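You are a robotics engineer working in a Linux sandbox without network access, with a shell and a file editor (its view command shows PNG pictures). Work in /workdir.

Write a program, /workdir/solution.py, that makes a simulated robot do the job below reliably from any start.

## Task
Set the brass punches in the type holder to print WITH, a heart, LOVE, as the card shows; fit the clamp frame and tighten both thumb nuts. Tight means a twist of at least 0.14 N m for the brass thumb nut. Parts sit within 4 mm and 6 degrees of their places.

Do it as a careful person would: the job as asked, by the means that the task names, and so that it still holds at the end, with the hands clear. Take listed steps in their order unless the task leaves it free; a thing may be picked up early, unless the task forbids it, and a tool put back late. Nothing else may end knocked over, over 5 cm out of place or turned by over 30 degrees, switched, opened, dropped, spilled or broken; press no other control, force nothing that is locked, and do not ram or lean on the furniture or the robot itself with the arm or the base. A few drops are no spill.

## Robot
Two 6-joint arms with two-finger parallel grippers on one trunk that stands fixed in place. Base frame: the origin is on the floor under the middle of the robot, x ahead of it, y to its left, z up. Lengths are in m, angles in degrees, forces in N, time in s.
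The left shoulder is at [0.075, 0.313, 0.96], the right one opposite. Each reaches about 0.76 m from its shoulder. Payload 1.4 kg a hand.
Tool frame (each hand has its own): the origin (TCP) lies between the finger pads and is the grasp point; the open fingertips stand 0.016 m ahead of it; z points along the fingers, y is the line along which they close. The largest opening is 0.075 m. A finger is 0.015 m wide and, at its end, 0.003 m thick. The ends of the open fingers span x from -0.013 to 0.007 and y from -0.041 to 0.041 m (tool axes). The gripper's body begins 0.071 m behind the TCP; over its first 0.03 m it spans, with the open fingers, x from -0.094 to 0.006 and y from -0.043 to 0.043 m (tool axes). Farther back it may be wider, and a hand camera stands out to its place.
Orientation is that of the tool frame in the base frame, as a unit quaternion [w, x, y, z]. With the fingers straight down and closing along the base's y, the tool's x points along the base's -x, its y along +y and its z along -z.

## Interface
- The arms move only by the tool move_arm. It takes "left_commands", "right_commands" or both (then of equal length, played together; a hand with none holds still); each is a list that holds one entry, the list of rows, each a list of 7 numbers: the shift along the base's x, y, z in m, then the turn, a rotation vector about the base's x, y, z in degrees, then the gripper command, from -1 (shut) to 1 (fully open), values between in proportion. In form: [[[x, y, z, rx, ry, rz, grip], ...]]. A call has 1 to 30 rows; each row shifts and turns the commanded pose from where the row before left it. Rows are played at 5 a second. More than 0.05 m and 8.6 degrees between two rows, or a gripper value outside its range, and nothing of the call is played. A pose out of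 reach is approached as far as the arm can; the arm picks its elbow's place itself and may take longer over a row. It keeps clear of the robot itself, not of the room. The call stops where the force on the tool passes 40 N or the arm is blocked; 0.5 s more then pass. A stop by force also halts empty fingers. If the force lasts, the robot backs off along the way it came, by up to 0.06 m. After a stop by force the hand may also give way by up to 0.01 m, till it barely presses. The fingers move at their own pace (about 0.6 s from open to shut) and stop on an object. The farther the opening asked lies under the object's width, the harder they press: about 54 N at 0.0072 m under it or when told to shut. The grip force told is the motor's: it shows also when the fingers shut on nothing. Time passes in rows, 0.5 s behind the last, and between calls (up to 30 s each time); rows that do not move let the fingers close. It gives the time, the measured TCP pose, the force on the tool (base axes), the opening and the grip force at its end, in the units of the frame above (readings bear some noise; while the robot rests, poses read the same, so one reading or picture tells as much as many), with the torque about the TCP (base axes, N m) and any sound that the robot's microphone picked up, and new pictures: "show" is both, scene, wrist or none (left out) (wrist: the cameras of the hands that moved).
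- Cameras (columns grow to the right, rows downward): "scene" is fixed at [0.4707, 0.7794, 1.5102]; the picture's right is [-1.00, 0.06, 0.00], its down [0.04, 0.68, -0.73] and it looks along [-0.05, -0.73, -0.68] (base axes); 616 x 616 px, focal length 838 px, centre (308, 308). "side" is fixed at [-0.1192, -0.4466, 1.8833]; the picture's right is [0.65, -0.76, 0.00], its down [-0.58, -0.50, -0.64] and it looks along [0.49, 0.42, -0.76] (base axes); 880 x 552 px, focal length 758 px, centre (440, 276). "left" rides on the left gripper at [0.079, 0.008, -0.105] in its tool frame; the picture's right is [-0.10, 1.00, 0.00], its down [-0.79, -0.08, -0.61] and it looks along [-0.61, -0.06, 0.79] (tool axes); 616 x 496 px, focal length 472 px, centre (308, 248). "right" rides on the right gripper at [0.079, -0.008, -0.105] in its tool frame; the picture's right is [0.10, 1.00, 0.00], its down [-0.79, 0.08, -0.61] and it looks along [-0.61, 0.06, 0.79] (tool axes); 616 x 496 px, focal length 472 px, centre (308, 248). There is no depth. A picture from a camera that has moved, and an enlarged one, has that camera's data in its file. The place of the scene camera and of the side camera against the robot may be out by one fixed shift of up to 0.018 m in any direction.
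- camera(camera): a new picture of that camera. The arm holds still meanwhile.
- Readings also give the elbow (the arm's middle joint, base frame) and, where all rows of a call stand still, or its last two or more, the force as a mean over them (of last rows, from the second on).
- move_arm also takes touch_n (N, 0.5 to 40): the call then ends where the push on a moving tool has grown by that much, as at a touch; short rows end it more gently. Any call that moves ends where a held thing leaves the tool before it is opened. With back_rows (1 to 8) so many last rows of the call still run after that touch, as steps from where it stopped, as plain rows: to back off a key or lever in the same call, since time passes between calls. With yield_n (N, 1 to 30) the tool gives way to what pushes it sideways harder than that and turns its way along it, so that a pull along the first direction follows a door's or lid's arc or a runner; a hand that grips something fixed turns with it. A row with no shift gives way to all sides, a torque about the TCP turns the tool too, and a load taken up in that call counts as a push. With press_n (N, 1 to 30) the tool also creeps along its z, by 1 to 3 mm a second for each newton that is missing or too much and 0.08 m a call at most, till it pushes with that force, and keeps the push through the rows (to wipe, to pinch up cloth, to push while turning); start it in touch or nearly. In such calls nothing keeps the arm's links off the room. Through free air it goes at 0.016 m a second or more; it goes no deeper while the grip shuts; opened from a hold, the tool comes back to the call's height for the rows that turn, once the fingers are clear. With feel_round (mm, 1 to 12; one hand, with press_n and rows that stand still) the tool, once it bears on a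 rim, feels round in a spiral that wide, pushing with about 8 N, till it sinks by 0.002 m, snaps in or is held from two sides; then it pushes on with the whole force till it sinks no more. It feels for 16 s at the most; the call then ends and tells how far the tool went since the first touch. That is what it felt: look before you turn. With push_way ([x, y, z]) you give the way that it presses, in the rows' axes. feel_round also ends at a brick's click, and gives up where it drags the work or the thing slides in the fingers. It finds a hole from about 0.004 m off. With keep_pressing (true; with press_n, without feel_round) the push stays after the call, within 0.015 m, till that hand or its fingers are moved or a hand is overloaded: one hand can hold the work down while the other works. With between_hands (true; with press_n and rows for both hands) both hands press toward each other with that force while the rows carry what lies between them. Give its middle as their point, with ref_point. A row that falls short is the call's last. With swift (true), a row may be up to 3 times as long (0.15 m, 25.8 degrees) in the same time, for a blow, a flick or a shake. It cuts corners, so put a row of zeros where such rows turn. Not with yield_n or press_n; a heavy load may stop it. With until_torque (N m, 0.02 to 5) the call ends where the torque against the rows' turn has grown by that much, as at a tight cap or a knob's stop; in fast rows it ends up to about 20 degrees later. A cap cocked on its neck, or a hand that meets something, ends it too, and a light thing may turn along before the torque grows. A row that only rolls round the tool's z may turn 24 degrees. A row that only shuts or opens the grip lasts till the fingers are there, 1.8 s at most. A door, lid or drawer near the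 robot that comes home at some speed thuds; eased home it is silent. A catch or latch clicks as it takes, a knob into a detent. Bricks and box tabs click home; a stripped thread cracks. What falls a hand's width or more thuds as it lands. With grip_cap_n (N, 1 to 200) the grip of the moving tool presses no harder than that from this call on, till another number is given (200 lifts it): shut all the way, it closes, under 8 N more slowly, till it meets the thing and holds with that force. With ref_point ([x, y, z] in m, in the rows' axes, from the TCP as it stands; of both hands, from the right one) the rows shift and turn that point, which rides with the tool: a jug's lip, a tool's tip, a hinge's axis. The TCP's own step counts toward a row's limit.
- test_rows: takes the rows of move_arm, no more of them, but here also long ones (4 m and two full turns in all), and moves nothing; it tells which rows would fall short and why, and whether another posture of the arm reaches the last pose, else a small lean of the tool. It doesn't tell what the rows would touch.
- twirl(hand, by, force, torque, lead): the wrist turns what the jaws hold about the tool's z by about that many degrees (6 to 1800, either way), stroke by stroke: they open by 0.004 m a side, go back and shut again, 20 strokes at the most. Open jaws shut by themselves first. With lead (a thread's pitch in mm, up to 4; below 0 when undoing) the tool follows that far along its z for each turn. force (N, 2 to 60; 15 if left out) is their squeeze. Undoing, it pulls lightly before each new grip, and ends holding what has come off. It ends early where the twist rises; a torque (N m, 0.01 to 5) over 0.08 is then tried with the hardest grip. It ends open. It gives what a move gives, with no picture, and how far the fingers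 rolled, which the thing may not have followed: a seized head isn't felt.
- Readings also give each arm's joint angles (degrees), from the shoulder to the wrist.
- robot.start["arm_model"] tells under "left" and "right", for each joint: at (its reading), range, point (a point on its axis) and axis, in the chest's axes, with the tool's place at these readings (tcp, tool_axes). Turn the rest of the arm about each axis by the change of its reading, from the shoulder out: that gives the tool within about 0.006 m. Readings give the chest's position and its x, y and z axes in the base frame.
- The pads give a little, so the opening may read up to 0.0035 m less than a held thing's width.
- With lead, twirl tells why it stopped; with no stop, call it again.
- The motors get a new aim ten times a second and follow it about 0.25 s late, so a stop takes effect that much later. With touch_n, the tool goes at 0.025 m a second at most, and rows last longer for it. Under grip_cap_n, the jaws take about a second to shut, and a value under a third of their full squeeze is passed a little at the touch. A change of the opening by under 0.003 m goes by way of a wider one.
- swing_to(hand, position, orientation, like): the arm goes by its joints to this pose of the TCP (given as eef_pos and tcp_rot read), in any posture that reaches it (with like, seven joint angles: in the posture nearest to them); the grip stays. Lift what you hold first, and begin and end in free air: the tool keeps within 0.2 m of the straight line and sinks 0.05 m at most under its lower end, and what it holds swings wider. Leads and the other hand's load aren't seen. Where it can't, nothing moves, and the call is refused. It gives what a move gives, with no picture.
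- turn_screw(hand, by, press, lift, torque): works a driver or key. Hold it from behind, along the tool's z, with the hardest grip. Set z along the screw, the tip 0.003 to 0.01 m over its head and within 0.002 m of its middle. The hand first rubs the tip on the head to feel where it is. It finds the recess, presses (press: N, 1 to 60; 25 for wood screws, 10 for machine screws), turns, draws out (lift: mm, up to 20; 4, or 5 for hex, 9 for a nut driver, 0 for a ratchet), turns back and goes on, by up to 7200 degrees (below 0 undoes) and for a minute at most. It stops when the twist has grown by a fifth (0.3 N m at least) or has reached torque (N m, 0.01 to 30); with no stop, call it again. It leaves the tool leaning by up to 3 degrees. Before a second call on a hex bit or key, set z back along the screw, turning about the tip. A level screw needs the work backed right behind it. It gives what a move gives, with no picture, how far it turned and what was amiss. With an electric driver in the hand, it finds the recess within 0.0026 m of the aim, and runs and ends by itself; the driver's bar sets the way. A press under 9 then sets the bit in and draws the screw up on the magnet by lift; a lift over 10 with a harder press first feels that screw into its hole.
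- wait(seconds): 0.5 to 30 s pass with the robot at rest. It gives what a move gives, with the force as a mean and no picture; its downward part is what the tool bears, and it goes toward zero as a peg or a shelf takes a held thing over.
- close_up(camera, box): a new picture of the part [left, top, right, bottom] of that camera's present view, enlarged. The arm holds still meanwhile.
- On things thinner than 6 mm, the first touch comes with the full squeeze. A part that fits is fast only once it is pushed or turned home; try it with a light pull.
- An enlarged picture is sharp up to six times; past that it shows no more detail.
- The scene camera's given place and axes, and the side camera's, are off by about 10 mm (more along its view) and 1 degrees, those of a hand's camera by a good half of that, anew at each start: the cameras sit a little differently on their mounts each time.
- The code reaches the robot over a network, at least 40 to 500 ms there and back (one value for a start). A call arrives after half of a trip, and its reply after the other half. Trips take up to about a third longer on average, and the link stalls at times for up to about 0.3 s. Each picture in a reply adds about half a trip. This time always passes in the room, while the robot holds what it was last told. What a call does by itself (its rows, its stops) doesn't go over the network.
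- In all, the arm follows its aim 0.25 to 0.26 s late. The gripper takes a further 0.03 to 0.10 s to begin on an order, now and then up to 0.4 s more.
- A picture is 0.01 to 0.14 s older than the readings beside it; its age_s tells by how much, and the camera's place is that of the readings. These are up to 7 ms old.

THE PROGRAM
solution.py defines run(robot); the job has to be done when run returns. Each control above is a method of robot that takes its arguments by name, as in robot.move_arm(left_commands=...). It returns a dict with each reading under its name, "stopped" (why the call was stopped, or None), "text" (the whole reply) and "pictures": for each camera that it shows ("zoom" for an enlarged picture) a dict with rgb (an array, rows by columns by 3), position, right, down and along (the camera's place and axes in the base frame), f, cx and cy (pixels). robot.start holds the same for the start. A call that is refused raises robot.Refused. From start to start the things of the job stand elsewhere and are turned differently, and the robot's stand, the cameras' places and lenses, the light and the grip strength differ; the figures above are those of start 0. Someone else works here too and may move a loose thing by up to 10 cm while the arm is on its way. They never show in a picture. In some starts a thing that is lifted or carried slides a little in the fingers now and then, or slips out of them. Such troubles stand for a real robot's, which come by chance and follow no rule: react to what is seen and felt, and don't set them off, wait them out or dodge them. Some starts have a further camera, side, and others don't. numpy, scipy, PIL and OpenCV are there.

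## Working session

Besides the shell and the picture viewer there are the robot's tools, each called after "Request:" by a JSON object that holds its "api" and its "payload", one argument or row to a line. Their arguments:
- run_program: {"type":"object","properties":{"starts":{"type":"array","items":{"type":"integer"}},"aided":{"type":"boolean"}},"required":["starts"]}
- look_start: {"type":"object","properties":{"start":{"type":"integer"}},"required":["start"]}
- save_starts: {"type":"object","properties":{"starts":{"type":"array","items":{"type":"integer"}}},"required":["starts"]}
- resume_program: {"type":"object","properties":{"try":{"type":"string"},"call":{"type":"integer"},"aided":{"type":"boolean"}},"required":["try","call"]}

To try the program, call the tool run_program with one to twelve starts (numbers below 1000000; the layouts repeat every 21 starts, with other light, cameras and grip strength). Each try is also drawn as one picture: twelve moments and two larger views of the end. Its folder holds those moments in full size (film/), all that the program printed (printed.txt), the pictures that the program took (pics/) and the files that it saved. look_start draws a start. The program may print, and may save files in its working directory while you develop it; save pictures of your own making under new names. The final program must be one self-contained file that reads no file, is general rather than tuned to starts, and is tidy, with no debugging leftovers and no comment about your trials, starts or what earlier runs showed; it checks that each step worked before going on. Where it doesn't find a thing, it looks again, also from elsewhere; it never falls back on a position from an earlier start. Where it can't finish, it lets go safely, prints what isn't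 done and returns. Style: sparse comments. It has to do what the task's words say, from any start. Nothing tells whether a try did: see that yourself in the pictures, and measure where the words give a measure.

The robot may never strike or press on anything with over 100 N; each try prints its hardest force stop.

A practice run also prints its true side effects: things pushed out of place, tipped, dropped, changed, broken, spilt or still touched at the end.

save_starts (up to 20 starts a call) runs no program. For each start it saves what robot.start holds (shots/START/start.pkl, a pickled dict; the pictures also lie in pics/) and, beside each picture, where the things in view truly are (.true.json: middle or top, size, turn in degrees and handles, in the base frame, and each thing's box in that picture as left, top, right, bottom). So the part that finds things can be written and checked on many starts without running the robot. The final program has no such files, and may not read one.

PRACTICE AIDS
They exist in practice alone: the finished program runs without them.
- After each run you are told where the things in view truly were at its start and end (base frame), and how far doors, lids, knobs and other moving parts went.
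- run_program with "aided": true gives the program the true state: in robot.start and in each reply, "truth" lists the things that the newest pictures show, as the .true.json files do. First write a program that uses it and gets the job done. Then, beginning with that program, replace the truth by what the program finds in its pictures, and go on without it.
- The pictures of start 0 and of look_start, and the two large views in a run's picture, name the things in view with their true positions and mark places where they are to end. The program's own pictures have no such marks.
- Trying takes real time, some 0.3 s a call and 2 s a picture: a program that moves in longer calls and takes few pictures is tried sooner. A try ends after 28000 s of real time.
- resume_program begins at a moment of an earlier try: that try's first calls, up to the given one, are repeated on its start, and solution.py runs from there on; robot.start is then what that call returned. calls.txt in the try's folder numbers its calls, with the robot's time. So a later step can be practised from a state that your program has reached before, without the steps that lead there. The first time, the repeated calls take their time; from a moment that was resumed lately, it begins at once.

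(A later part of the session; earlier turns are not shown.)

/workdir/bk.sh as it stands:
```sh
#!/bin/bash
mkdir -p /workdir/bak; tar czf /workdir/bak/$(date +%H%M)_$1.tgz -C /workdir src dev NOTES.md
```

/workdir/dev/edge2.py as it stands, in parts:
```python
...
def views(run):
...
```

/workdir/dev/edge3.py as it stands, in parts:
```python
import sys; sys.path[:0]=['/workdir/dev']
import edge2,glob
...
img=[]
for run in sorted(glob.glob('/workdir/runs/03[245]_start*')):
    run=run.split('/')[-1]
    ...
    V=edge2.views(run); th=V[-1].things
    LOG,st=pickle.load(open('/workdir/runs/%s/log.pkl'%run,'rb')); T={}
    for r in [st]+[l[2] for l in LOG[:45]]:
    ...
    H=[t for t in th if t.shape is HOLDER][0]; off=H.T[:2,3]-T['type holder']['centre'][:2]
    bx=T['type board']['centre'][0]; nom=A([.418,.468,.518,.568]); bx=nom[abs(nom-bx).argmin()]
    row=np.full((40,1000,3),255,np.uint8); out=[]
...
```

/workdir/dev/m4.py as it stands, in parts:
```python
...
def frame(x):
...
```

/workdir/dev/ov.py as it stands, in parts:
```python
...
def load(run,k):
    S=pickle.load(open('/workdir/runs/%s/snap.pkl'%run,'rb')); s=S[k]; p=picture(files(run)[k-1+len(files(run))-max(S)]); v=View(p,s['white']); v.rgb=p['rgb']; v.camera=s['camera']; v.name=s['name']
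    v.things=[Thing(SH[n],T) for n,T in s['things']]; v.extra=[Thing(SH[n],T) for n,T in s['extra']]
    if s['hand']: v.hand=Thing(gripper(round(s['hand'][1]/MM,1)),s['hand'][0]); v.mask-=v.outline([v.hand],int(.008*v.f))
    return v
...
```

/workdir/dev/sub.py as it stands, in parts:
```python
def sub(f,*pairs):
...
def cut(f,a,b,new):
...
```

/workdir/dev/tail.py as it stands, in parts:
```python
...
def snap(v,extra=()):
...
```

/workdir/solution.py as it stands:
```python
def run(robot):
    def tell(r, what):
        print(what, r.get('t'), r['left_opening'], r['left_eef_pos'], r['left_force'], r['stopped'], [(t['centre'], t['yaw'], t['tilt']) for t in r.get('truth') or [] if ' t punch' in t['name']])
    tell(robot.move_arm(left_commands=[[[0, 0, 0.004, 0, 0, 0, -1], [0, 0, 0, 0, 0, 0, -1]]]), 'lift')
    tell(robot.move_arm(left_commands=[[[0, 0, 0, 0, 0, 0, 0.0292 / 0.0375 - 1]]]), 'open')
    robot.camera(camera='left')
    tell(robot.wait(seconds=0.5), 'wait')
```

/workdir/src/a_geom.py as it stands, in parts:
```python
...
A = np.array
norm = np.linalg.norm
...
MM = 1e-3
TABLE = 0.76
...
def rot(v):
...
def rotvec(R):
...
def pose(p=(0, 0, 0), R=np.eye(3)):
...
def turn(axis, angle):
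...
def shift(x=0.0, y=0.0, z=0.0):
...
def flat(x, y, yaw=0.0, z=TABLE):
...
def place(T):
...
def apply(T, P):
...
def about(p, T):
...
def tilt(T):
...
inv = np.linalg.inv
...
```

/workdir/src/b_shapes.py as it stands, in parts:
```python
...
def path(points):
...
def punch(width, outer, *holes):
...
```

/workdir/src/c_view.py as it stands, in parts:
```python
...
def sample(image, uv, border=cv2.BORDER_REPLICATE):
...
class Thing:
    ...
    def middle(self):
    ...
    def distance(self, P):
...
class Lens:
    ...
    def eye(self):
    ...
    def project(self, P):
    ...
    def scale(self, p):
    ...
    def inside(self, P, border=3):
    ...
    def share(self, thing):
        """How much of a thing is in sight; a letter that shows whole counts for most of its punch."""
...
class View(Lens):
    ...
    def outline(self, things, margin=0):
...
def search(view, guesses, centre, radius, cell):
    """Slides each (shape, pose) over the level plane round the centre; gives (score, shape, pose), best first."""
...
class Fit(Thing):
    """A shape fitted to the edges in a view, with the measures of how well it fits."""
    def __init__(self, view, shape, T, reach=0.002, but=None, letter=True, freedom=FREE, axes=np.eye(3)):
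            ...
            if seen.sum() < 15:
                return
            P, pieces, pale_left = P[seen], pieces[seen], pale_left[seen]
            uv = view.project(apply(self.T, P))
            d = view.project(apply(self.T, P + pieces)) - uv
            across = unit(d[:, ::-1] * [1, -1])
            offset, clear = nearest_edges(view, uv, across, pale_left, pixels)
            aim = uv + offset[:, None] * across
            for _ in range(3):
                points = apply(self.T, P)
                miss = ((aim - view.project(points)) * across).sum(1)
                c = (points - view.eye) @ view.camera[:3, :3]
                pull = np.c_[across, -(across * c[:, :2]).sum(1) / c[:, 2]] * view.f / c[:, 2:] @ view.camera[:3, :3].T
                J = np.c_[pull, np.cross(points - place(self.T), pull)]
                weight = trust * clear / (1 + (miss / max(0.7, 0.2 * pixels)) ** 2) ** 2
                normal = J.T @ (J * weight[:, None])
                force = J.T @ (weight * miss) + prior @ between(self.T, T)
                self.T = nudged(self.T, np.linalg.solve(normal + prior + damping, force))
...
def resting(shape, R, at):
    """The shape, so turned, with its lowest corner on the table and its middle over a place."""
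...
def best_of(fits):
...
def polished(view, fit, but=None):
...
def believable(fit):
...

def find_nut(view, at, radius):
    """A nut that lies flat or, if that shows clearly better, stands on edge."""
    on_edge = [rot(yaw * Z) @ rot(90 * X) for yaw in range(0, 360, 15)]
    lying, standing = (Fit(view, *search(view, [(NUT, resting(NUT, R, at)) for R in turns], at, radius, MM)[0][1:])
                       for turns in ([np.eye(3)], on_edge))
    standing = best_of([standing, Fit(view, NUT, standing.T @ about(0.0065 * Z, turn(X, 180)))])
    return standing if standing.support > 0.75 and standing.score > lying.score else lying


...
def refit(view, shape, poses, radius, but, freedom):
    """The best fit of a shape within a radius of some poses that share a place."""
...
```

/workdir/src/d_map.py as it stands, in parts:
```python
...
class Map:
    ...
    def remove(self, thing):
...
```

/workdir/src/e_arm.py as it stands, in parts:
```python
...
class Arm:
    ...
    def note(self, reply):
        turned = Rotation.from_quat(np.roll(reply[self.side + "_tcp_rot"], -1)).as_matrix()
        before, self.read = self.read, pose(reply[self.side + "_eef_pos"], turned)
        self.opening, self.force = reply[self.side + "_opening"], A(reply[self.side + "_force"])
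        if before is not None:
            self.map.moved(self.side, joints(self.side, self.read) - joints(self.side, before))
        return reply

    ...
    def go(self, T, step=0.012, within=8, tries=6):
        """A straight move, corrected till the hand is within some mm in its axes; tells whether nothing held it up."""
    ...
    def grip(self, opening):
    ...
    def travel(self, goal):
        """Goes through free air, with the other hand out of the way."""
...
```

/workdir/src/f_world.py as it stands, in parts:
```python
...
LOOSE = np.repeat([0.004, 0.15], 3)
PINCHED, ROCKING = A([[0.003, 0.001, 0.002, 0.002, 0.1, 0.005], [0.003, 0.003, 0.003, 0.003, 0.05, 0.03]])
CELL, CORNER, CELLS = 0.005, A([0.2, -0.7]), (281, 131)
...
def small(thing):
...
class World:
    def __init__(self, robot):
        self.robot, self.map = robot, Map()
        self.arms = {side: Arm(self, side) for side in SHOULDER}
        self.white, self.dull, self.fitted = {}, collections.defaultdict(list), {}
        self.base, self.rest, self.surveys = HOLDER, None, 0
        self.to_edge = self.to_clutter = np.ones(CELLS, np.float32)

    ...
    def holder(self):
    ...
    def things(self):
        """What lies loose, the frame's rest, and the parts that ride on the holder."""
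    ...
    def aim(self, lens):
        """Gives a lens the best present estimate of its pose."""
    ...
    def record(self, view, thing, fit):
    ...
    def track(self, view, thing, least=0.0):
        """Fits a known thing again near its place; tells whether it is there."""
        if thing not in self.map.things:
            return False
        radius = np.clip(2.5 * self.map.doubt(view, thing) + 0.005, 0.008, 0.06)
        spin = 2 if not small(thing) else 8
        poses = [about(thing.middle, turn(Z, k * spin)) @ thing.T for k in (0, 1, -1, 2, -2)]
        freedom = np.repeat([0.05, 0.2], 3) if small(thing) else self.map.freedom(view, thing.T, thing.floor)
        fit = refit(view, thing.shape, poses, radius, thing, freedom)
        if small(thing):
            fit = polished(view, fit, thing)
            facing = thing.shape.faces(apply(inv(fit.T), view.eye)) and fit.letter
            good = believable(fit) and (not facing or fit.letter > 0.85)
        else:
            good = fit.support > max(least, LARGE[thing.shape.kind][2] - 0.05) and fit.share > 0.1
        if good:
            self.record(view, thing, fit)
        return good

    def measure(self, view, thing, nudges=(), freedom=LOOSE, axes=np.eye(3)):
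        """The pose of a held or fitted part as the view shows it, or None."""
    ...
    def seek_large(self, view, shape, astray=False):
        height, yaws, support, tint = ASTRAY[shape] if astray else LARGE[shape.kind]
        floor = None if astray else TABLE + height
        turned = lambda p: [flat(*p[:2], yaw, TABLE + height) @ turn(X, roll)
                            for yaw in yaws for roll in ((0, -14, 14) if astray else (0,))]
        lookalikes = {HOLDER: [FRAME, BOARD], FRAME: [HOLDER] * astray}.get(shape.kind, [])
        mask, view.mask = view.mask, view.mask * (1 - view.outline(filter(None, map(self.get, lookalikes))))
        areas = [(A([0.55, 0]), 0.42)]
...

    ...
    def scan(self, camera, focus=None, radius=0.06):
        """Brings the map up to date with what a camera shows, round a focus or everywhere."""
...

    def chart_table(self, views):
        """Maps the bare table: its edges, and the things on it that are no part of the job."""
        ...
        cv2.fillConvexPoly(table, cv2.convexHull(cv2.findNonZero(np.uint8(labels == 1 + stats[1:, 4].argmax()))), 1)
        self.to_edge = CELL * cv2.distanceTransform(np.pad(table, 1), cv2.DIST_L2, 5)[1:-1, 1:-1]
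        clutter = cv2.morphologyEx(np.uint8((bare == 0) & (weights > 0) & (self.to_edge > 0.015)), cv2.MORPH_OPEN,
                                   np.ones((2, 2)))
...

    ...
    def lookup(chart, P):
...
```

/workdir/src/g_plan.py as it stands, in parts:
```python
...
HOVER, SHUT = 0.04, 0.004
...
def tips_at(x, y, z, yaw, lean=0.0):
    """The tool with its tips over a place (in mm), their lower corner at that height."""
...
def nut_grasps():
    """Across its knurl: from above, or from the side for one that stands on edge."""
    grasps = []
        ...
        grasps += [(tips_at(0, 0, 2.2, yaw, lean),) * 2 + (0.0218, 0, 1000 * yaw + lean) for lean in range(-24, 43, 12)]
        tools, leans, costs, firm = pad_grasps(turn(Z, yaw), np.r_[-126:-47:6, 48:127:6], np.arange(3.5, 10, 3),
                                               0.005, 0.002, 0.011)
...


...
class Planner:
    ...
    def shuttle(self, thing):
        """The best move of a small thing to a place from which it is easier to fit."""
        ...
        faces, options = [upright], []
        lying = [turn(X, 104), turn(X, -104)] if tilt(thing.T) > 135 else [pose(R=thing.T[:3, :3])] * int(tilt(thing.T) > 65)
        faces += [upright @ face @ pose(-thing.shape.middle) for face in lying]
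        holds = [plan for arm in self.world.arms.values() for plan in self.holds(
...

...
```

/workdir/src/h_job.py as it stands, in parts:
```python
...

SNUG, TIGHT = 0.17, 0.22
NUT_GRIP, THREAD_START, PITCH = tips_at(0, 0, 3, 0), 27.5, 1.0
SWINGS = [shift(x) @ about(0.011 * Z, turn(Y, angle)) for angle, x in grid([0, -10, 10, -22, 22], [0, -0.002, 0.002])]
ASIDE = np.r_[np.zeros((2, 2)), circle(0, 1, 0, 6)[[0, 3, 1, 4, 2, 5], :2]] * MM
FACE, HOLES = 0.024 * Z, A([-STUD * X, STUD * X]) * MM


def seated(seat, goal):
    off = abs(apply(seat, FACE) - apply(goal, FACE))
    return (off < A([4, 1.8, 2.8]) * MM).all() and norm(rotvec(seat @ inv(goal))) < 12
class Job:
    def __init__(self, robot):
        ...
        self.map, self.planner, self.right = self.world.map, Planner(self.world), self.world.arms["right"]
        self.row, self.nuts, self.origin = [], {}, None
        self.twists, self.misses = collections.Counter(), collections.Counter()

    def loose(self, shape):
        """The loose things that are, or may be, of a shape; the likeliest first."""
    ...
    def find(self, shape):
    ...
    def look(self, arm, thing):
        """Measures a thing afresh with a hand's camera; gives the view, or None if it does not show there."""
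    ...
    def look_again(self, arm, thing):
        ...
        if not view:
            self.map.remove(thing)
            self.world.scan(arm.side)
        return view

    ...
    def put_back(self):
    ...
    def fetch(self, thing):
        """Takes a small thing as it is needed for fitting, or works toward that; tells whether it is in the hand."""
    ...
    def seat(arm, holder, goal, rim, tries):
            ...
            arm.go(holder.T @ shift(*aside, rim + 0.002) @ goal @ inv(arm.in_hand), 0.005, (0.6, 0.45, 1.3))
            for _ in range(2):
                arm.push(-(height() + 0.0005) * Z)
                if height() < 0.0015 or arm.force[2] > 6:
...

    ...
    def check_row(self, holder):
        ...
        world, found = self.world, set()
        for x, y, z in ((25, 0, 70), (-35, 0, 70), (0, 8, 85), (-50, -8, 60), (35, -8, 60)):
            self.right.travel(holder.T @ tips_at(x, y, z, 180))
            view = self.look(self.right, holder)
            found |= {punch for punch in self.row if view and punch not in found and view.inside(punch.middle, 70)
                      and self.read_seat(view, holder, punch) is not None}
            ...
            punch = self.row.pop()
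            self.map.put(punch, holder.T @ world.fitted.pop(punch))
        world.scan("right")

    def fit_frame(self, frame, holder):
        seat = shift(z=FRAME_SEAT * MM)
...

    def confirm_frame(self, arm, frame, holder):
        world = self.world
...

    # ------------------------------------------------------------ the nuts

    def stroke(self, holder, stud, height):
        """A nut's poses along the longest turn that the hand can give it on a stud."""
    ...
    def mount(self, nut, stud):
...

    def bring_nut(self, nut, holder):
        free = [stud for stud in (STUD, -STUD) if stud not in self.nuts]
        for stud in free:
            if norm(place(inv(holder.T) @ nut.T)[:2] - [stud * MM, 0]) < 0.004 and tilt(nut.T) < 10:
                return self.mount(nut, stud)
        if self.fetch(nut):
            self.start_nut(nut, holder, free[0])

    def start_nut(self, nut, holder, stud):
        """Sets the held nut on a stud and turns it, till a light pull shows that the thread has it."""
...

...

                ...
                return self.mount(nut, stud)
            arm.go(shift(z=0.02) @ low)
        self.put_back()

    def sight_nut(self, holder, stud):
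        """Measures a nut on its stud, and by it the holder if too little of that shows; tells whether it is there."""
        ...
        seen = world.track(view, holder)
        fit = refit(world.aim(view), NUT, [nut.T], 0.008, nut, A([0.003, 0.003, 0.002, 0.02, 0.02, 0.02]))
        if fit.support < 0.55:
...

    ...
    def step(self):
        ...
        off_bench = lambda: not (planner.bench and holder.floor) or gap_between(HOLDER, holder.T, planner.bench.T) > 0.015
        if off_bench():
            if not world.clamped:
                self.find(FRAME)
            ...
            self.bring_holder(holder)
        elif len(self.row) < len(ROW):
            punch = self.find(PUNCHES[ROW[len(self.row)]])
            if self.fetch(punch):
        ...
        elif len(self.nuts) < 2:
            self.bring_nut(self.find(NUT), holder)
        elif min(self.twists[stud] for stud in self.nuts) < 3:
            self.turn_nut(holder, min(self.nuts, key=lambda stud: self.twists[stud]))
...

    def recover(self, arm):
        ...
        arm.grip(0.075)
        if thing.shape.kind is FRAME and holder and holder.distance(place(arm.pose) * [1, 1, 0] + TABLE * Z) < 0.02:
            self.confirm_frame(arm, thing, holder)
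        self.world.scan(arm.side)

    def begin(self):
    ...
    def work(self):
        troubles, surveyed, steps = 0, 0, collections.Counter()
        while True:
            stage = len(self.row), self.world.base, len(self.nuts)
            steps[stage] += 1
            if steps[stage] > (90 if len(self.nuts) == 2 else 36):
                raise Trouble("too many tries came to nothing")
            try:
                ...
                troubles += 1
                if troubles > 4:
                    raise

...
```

```bash
cd /workdir && cat > /tmp/e1.py <<'E'
import sys; sys.path[:0]=['/workdir/dev']
from sub import *
sub('src/f_world.py',
('''    def chart_table(self, views):''','''    def brink(self, views, axis, across):
        """Where the table's top begins along x or y: at the last long step to a lighter shade before its things."""
        steps = min(t.middle[axis] for t in self.things) + np.arange(-0.2, 0.012, 0.002)
        P = np.dstack([*np.meshgrid(steps, across), np.full((len(across), len(steps)), TABLE)])[..., [axis, 1 - axis, 2]]
        rise, count = 0, 10
        for view in (self.aim(view) for view in views if view.name in self.arms):
            clear = sample(view.mask * (1 - view.outline(self.things, 5)), view.project(P), cv2.BORDER_CONSTANT) > 0.99
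            shade, clear = sample(np.log(view.light), view.project(P)), clear[:, 2:] & clear[:, :-2]
            rise += (np.clip(shade[:, 2:] - shade[:, :-2], 0, 0.1) * clear).sum(0)
            count += clear.sum(0)
        return steps[1:-1][rise / count > 0.035].max(initial=steps[0]) - 0.002

    def chart_table(self, views):'''),
('''        self.to_edge = CELL * cv2.distanceTransform(np.pad(table, 1), cv2.DIST_L2, 5)[1:-1, 1:-1]
''','''        front = self.brink(views, 0, np.arange(-0.25, 0.35, 0.005))
        end = self.brink(views, 1, front + np.arange(0.015, 0.15, 0.003))
        inland = CELL * cv2.distanceTransform(np.pad(table, 1), cv2.DIST_L2, 5)[1:-1, 1:-1]
        self.to_edge = np.clip((cells[..., :2] - [front, end]).min(-1), 0, inland)
'''),
('''        turned = lambda p: [flat(*p[:2], yaw, TABLE + height) @ turn(X, roll)
                            for yaw in yaws for roll in ((0, -14, 14) if astray else (0,))]''',
'''        leans = [0 * X] + [-14 * X, 14 * X, -6 * Y, 6 * Y] * astray
        turned = lambda p: [flat(*p[:2], yaw, TABLE + height) @ pose(R=rot(lean)) for yaw in yaws for lean in leans]'''),
('''        self.base, self.rest, self.surveys = HOLDER, None, 0''','''        self.base, self.rest, self.surveys = HOLDER, None, 0'''),
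('''            fit = polished(view, fit, thing)
''','''            fit = (either_way_up if thing.shape is NUT else polished)(view, fit, thing)
'''))
sub('src/c_view.py',
('''def find_nut(view, at, radius):''','''def either_way_up(view, fit, but=None):
    """A nut's fit, or that turned over; it counts as upside down only if its collar shows clearly."""
    over = Fit(view, NUT, fit.T @ about(0.0065 * Z, turn(X, 180)), but=but)
    return max(fit, over, key=lambda f: f.score - 0.012 * (tilt(f.T) > 135))


def find_nut(view, at, radius):'''),
('''    lying, standing = (Fit(view, *search(view, [(NUT, resting(NUT, R, at)) for R in turns], at, radius, MM)[0][1:])
                       for turns in ([np.eye(3)], on_edge))
    standing = best_of([standing, Fit(view, NUT, standing.T @ about(0.0065 * Z, turn(X, 180)))])
''','''    found = [search(view, [(NUT, resting(NUT, R, at)) for R in turns], at, radius, MM) for turns in ([np.eye(3)], on_edge)]
    lying, standing = (either_way_up(view, Fit(view, NUT, results[0][2])) for results in found)
'''))
sub('src/g_plan.py',
('''    """Across its knurl: from above, or from the side for one that stands on edge."""''','''    """Across its knurl: from above, or from any side for one that has tipped over."""'''),
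('''np.r_[-126:-47:6, 48:127:6]''','''np.r_[-174:-47:6, 48:181:6]'''),
('''        lying = [turn(X, 104), turn(X, -104)] if tilt(thing.T) > 135 else [pose(R=thing.T[:3, :3])] * int(tilt(thing.T) > 65)
''','''        lying = [pose(R=thing.T[:3, :3])] * int(tilt(thing.T) > 65)
        if tilt(thing.T) > 135:
            lying = turn(X, A([1, -1]) * (90 if thing.shape is NUT else 104))
'''))
sub('src/e_arm.py',
('''        self.opening, self.force = reply[self.side + "_opening"], A(reply[self.side + "_force"])
''','''        self.opening, self.force = reply[self.side + "_opening"], A(reply[self.side + "_force"])
        self.world.clock = reply["t"]
'''))
sub('src/f_world.py',
('''        self.robot, self.map = robot, Map()
''','''        self.robot, self.map, self.clock = robot, Map(), 0.0
'''))
sub('src/h_job.py',
('''        self.row, self.nuts, self.origin = [], {}, None
''','''        self.row, self.nuts, self.misplaced, self.origin = [], {}, set(), None
'''),
('''        for _ in range(3):
            if not self.loose(shape):''','''        for _ in range(2):
            if not self.loose(shape):'''),
('''        self.map.remove(thing)
        self.origin = plan''','''        self.map.remove(thing)
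        self.misplaced.discard(thing)
        self.origin = plan'''),
('''        for x, y, z in ((25, 0, 70), (-35, 0, 70), (0, 8, 85), (-50, -8, 60), (35, -8, 60)):
            self.right.travel(holder.T @ tips_at(x, y, z, 180))
''','''        for x, y, z in ((-4, 0, 70), (-10, 0, 70), (-15, 0, 70), (0, 6, 85), (10, -6, 60), (-8, 3, 55), (20, 0, 65)):
            next_up = max(world.fitted[punch][0, 3] for punch in self.row if punch not in found)
            self.right.travel(holder.T @ shift(next_up) @ tips_at(x, y, z, 180))
'''),
('''view.inside(punch.middle, 70)''','''view.inside(punch.middle, 50)'''),
('''            self.map.put(punch, holder.T @ world.fitted.pop(punch))
        world.scan("right")
''','''            self.map.put(punch, holder.T @ world.fitted.pop(punch))
            self.misplaced.add(punch)
        world.scan("right")
'''),
('''    def bring_nut(self, nut, holder):
        free = [stud for stud in (STUD, -STUD) if stud not in self.nuts]
        for stud in free:
            if norm(place(inv(holder.T) @ nut.T)[:2] - [stud * MM, 0]) < 0.004 and tilt(nut.T) < 10:
                return self.mount(nut, stud)
        if self.fetch(nut):
            self.start_nut(nut, holder, free[0])
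''','''    def free_studs(self):
        return [stud for stud in (STUD, -STUD) if stud not in self.nuts]

    def check_stud(self, holder, stud):
        """Looks whether a nut has fallen onto a stud: upright it may stay, upside down it has to come off."""
        arm, world = self.right, self.world
        arm.travel(self.stroke(holder, stud, THREAD_START)[0] @ NUT_GRIP @ shift(z=-HOVER))
        view = world.aim(self.look(arm, holder) or world.view(arm.side))
        at = holder.T @ shift(stud * MM)
        nut = next((t for t in self.map.things if small(t) and norm((t.middle - place(at))[:2]) < 0.012), None)
        poses = at @ shift(z=THREAD_START * MM), at @ shift(z=(NUT_SEAT + 11) * MM) @ turn(X, 180)
        fit = either_way_up(view, best_of(refit(view, NUT, [T], 0.008, nut, ON_STUD) for T in poses), nut)
        if believable(fit) and norm((fit.middle - place(at))[:2]) < 0.005:
            self.map.remove(nut)
            nut = Thing(NUT, fit.T)
            if tilt(fit.T) < 15:
                return self.mount(nut, stud)
            world.record(view, nut, fit)
            self.misplaced.add(nut)
'''),
('''            arm.go(shift(z=0.02) @ low)
        self.put_back()
''','''            arm.go(shift(z=0.02) @ low)
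        self.put_back()
        self.check_stud(holder, stud)
'''),
('''A([0.003, 0.003, 0.002, 0.02, 0.02, 0.02]))''','''ON_STUD)'''),
('''FACE, HOLES = 0.024 * Z, A([-STUD * X, STUD * X]) * MM
''','''FACE, HOLES = 0.024 * Z, A([-STUD * X, STUD * X]) * MM
ON_STUD = A([0.003, 0.003, 0.002, 0.02, 0.02, 0.02])
HUNG = [shift(z=z) @ pose(R=rot(lean)) for z, lean in
        ((0.007, 4 * Y), (0.007, -4 * Y), (0.015, 0 * X), (0.011, 28 * X), (0.011, -28 * X))]
'''),
('''        elif len(self.row) < len(ROW):
            punch''','''        elif misplaced:
            self.shuttle(max(misplaced, key=lambda t: t.middle[1]))
        elif len(self.row) < len(ROW):
            punch'''),
('''        if off_bench():
            if not world.clamped:''','''        misplaced = [t for t in self.map.things if t in self.misplaced]
        if off_bench():
            if not world.clamped:'''),
('''            self.bring_nut(self.find(NUT), holder)
''','''            nut = self.find(NUT)
            if self.fetch(nut):
                self.start_nut(nut, holder, self.free_studs()[0])
'''),
('''        if thing.shape.kind is FRAME and holder and holder.distance(place(arm.pose) * [1, 1, 0] + TABLE * Z) < 0.02:
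            self.confirm_frame(arm, thing, holder)
        self.world.scan(arm.side)
''','''        over_holder = holder and holder.distance(place(arm.pose) * [1, 1, 0] + TABLE * Z) < 0.02
        if over_holder and thing.shape.kind is FRAME:
            self.confirm_frame(arm, thing, holder)
        self.world.scan(arm.side)
        if over_holder and thing.shape is NUT and self.world.clamped:
            for stud in self.free_studs():
                self.check_stud(holder, stud)
'''),
('''        troubles, surveyed, steps = 0, 0, collections.Counter()
        while True:
            stage = len(self.row), self.world.base, len(self.nuts)
            steps[stage] += 1
            if steps[stage] > (90 if len(self.nuts) == 2 else 36):
''','''        troubles, surveyed, steps = 0, 0, collections.defaultdict(list)
        while True:
            times = steps[len(self.row), self.world.base, len(self.nuts)]
            times.append(self.world.clock)
            if len(times) > (90 if len(self.nuts) == 2 else 40) or times[-1] - times[0] > PATIENCE:
'''),
('''SNUG, TIGHT = 0.17, 0.22
''','''SNUG, TIGHT, PATIENCE = 0.17, 0.22, 1200
'''),
('''                if troubles > 4:''','''                if troubles > 3:'''))
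cut('src/h_job.py','    def confirm_frame(','    # ------------------------------------------------------------ the nuts','''    def read_frame(self, arm, frame, holder):
        """The frame's pose on the holder, or None, and how far its holes are from their seats."""
        view = self.look(arm, holder) or self.world.view(arm.side)
        frame.T = holder.T @ shift(z=FRAME_SEAT * MM)
        for freedom in (ROCKING, LOOSE):
            T = self.world.measure(view, frame, frame.T @ HUNG, freedom, holder.T[:3, :3])
            if T is not None:
                return T, abs(apply(T, HOLES) - apply(frame.T, HOLES)).max(0)
        return None, Z

    def confirm_frame(self, arm, frame, holder):
        """Accepts the frame if it shows seated; one that hangs on the studs is pressed down by its bars first."""
        T, off = self.read_frame(arm, frame, holder)
        if norm(off) > 0.005 > norm(off[:2]):
            arm, above = self.right, holder.T @ tips_at(0, 0, 58, 180)
            arm.asked = 0.03
            arm.travel(above)
            arm.go(holder.T @ tips_at(0, 0, NUT_SEAT + 1, 180), 0.004, tries=1)
            arm.go(above)
            arm.grip(0.075)
            T, off = self.read_frame(arm, frame, holder)
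        if norm(off) < 0.005:
            holder.shape = self.world.base = CLAMPED_HOLDER
        elif T is not None:
            frame.shape, frame.floor = STRAY_FRAME, None
            self.map.put(frame, T)

''')
E
python /tmp/e1.py && cat dev/sub.py && grep -n "def confirm_frame" -B14 -A24 src/h_job.py | tail -12; sed -n 1,60p src/a_geom.py
```

```text
def sub(f,*pairs):
    f='/workdir/'+f; s=open(f).read()
    for a,b in pairs:
        assert a in s,(f,a); s=s.replace(a,b)
    open(f,'w').write(s)
def cut(f,a,b,new):
    f='/workdir/'+f; s=open(f).read(); i=s.index(a); j=s.index(b,i) if b else len(s); open(f,'w').write(s[:i]+new+s[j:])
337-        elif T is not None:
338-            frame.shape, frame.floor = STRAY_FRAME, None
339-            self.map.put(frame, T)
340-
341-    # ------------------------------------------------------------ the nuts
342-
343-    def stroke(self, holder, stud, height):
344-        """A nut's poses along the longest turn that the hand can give it on a stud."""
345-        at = lambda angles: holder.T @ shift(stud * MM, 0, height * MM) @ turn(Z, -angles)
346-        angles = np.arange(0, 720, 3)
347-        tools = at(angles) @ NUT_GRIP
348-        free = np.minimum(self.right.reach(tools), self.right.reach(tools @ shift(z=-HOVER))) > 5
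"""Sets the punches of WITH (heart) LOVE in the type holder, fits the clamp frame and tightens both nuts."""
import collections
import contextlib
import functools
import itertools

import cv2
import numpy as np
from scipy.spatial import ConvexHull
from scipy.spatial.transform import Rotation

A = np.array
norm = np.linalg.norm
X, Y, Z = np.eye(3)
MM = 1e-3
TABLE = 0.76


# ---------------------------------------------------------------- poses

def unit(v):
    return v / (norm(v, axis=-1, keepdims=True) + 1e-12)


def rot(v):
    return Rotation.from_rotvec(np.array(v, float), degrees=True).as_matrix()


def rotvec(R):
    return Rotation.from_matrix(R[..., :3, :3]).as_rotvec(degrees=True)


def pose(p=(0, 0, 0), R=np.eye(3)):
    p, R = np.asarray(p, float), np.asarray(R, float)
    T = np.zeros(np.broadcast_shapes(p.shape[:-1], R.shape[:-2]) + (4, 4))
    T[..., :3, :3], T[..., :3, 3], T[..., 3, 3] = R, p, 1
    return T


def turn(axis, angle):
    return pose(R=rot(np.multiply.outer(angle, axis)))


def shift(x=0.0, y=0.0, z=0.0):
    return pose([x, y, z])


def flat(x, y, yaw=0.0, z=TABLE):
    return shift(x, y, z) @ turn(Z, yaw)


def place(T):
    return T[..., :3, 3]


def apply(T, P):
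    return P @ np.swapaxes(T[..., :3, :3], -1, -2) + (T[..., None, :3, 3] if T.ndim > 2 else T[:3, 3])


def about(p, T):
```

```bash
cd /workdir && cat > dev/t9.py <<'E'
import sys; sys.path[:0]=['/workdir/dev']
import ov,glob,edge2,types
from dv import *
mode=sys.argv[1]
def fake(things):
    w=World.__new__(World); w.map=Map(); w.arms={'left':1,'right':1}; w.fitted={}; w.rest=None; w.aim=lambda v:v; w.base=HOLDER; w.surveys=1
    for t in things:
        if t.shape is not REST: w.map.put(t,t.T)
    return w
if mode=='edge':
  for run in sorted(glob.glob('/workdir/runs/03[245]_start*'))[::2]:
    run=run.split('/')[-1]; V=edge2.views(run); th=V[-1].things; w=fake(th); w.chart_table(V)
    LOG,st=pickle.load(open('/workdir/runs/%s/log.pkl'%run,'rb')); T={}
    for r in [st]+[l[2] for l in LOG[:45]]:
        for t in r.get('truth') or []: T[t['name']]=t
    H=[t for t in th if t.shape is HOLDER][0]; off=H.T[:2,3]-T['type holder']['centre'][:2]
    b=A(T['type board']['centre'][:2]); nom=A([.418,.468,.518,.568]); b[0]=nom[abs(nom-b[0]).argmin()]
    P=A([b+off+[-.138+.03,y] for y in (-.4,-.2,0,.15)]+[b+off+[-.05,-.528+.03]])
    print(run,(w.lookup(w.to_edge,P)*1e3).round(),flush=True)
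if mode=='nut':
  for run in sys.argv[2:]:
    S=pickle.load(open('/workdir/runs/%s/snap.pkl'%run,'rb')); D=[]
    for k in S:
        if k>260 or not any(n=='nut' for n,T in S[k]['things']): continue
        if k>45 and k%3 and run!='035_start1031': continue
        v=ov.load(run,k)
        for t in v.things:
            if t.shape is NUT and t.middle[2]<.772 and v.inside(t.middle,40) and v.share(t)>.7 and v.scale(t.middle)>1500:
                f=refit(v,NUT,[t.T],.008,t,np.repeat([.05,.2],3))
                if f.support<.55: continue
                o=Fit(v,NUT,f.T@about(.0065*Z,turn(X,180)),but=t); D.append((k,int(v.scale(t.middle)),round((o.score-f.score)*1e3)))
    print(run,len(D),sorted(D,key=lambda d:-d[2])[:9],flush=True)
if mode=='frame':
    v=ov.load('035_start1035',124); h=[t for t in v.things if t.shape.kind is HOLDER][0]; w=fake([]); f=Thing(FRAME,h.T@shift(z=FRAME_SEAT*MM))
    for fr in (ROCKING,LOOSE):
        T=w.measure(v,f,f.T@HUNG,fr,h.T[:3,:3]); print(None if T is None else (place(inv(h.T)@T)*1e3,rotvec(inv(h.T)@T)))
if mode=='holder':
    for k in range(32,50):
        v=ov.load('035_start1024',k)
        if v.name=='scene' or v.f>500: continue
        w=fake(v.things); got=[]; w.record=lambda v,t,f: got.append(f); t0=time.time(); w.seek_large(v,HOLDER,True)
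        print(k,v.name,[(place(f.T).round(3),tilt(f.T).round(),round(f.support,2),round(f.tint,2),round(f.share,2)) for f in got],'%.1fs'%(time.time()-t0),flush=True)
if mode=='stud':
    for run,ks in (('035_start1031',(221,225,226,227,228)),('035_start1029',(132,135,144,145,146,148,150))):
      for k in ks:
        v=ov.load(run,k); h=[t for t in v.things if t.shape.kind is HOLDER][0]
        for stud in (STUD,-STUD):
            at=h.T@shift(stud*MM)
            if not v.inside(place(at)+.03*Z,30): continue
            nut=next((t for t in v.things if small(t) and norm((t.middle-place(at))[:2])<.012),None)
            poses=at@shift(z=THREAD_START*MM),at@shift(z=(NUT_SEAT+11)*MM)@turn(X,180)
            f=either_way_up(v,best_of(refit(v,NUT,[T],.008,nut,ON_STUD) for T in poses),nut)
            print(run,k,stud,believable(f),'tilt %.0f sup %.2f tint %.2f sh %.2f'%(tilt(f.T),f.support,f.tint,f.share),((f.middle-place(at))*1e3).round(1))
E
(python dev/t9.py edge; python dev/t9.py frame; python dev/t9.py stud) > /tmp/o1.txt 2>&1 &
(python dev/t9.py holder; python dev/t9.py nut 035_start1031 035_start41 035_start45 035_start48 035_start51 035_start54 035_start60 034_start22 034_start35 034_start47 034_start50) > /tmp/o2.txt 2>&1; wait; cat /tmp/o1.txt /tmp/o2.txt
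```

```text
032_start1022 [33. 33. 33. 33. 25.]
032_start1026 [30. 30. 30. 30. 29.]
032_start24 [31. 31. 31. 31. 28.]
032_start28 [31. 31. 31. 31. 25.]
032_start31 [34. 34. 34. 34. 35.]
032_start34 [31. 31. 31. 31. 29.]
034_start1024 [35. 35. 35. 35. 29.]
034_start22 [32. 32. 32. 32. 31.]
034_start36 [32. 32. 32. 32. 33.]
034_start40 [30. 30. 30. 30. 32.]
034_start45 [34. 34. 34. 34. 32.]
034_start50 [33. 33. 33. 33. 32.]
035_start1024 [30. 30. 30. 30. 27.]
035_start1031 [31. 31. 31. 31. 28.]
035_start40 [30. 30. 30. 30. 31.]
035_start45 [31. 31. 31. 31. 30.]
035_start51 [27. 27. 27. 27. 31.]
035_start58 [30. 30. 30. 30. 32.]
None
(array([-0.3208, -0.1141, 25.9193]), array([30.8878,  0.3385, -0.0858]))
035_start1031 221 100.2 False tilt 172 sup 0.50 tint 0.98 sh 0.77 [ 7.1  1.7 35.4]
035_start1031 225 -100.2 False tilt 0 sup 0.32 tint 0.00 sh 1.00 [ 5.4  7.2 33.1]
035_start1031 226 -100.2 False tilt 0 sup 0.33 tint 0.87 sh 0.92 [ 8.3  8.3 33.2]
035_start1031 227 -100.2 True tilt 180 sup 0.80 tint 0.86 sh 1.00 [ 0.2  0.7 25.4]
035_start1031 228 -100.2 True tilt 180 sup 0.79 tint 0.88 sh 1.00 [-0.1  0.9 26.1]
035_start1029 132 100.2 False tilt 0 sup 0.27 tint 0.48 sh 0.91 [ 7.8 -2.7 33. ]
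035_start1029 135 100.2 False tilt 0 sup 0.57 tint 0.97 sh 0.75 [ 5.3  7.3 33. ]
035_start1029 144 100.2 False tilt 170 sup 0.42 tint 0.84 sh 0.87 [ 9.1  1.  34.1]
035_start1029 145 100.2 True tilt 0 sup 0.94 tint 0.84 sh 1.00 [-0.9 -1.  32.7]
035_start1029 146 100.2 True tilt 0 sup 0.92 tint 0.86 sh 1.00 [-1.  -1.1 33.1]
035_start1029 148 100.2 True tilt 0 sup 0.88 tint 0.85 sh 1.00 [-0.9 -0.8 33. ]
035_start1029 150 100.2 True tilt 0 sup 0.96 tint 0.89 sh 0.97 [ 0.  -1.4 32.7]
035_start1029 150 -100.2 False tilt 0 sup 0.00 tint 0.00 sh 0.00 [-6.  2. 33.]
32 right [] 2.2s
38 left [] 2.1s
39 left [] 2.1s
40 left [] 2.0s
41 left [] 2.2s
42 left [] 2.1s
43 right [] 2.2s
45 right [] 2.0s
46 right [] 2.0s
47 right [] 2.0s
48 right [] 2.1s
035_start1031 70 [(223, 2062, 21), (225, 2671, 12), (123, 1840, -3), (215, 2341, -3), (117, 1546, -7), (118, 1871, -8), (119, 4818, -9), (198, 2611, -10), (204, 1533, -15)]
035_start41 12 [(90, 2342, -8), (39, 2614, -12), (87, 1863, -13), (87, 2466, -13), (33, 2831, -16), (40, 2716, -19), (75, 2706, -19), (31, 2806, -20), (38, 2730, -24)]
035_start45 21 [(102, 2471, -8), (33, 2696, -20), (108, 2742, -20), (35, 2736, -23), (105, 2685, -27), (45, 2077, -31), (93, 2140, -32), (44, 2291, -33), (45, 2359, -35)]
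035_start48 9 [(63, 2013, -10), (102, 2234, -11), (102, 2111, -15), (63, 2510, -18), (69, 2222, -22), (57, 2583, -24), (69, 2291, -26), (87, 2391, -29), (57, 2227, -34)]
035_start51 20 [(26, 2631, -20), (28, 2704, -24), (34, 1834, -25), (37, 2182, -25), (26, 2725, -27), (36, 2073, -30), (36, 2337, -31), (69, 2297, -31), (102, 2055, -31)]
035_start54 26 [(99, 2474, -18), (111, 2824, -18), (35, 2770, -19), (108, 2817, -19), (37, 2847, -21), (45, 2422, -23), (43, 2503, -24), (44, 2786, -25), (54, 2648, -25)]
035_start60 1 [(41, 1763, -21)]
034_start22 4 [(96, 2136, -17), (19, 5132, -22), (54, 2491, -27), (51, 2020, -30)]
034_start35 3 [(105, 2533, -20), (108, 2524, -20), (105, 2140, -23)]
034_start47 20 [(75, 2058, -13), (102, 2514, -14), (66, 2227, -15), (51, 2339, -17), (117, 2841, -23), (120, 2846, -23), (36, 2240, -24), (43, 2364, -25), (42, 2691, -29)]
034_start50 6 [(108, 2770, -15), (114, 2776, -18), (28, 5132, -29), (15, 5130, -33), (111, 2742, -35), (87, 2150, -42)]
```

```bash
cd /workdir && ./bk.sh pre039; ls; wc -l src/*.py; cat mk.sh
```

```text
bak
bk.sh
dev
mk.sh
mont.py
pics
runs
shots
solution.py
src
start0
tools_list.py
v
   129 src/a_geom.py
   216 src/b_shapes.py
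   326 src/c_view.py
   138 src/d_map.py
   151 src/e_arm.py
   335 src/f_world.py
   315 src/g_plan.py
   547 src/h_job.py
  2157 total
#!/bin/bash
# mk.sh [dev files...] : build solution.py
cat src/*.py "$@" > solution.py && python -c "import ast;ast.parse(open('solution.py').read())" && wc -l solution.py
```

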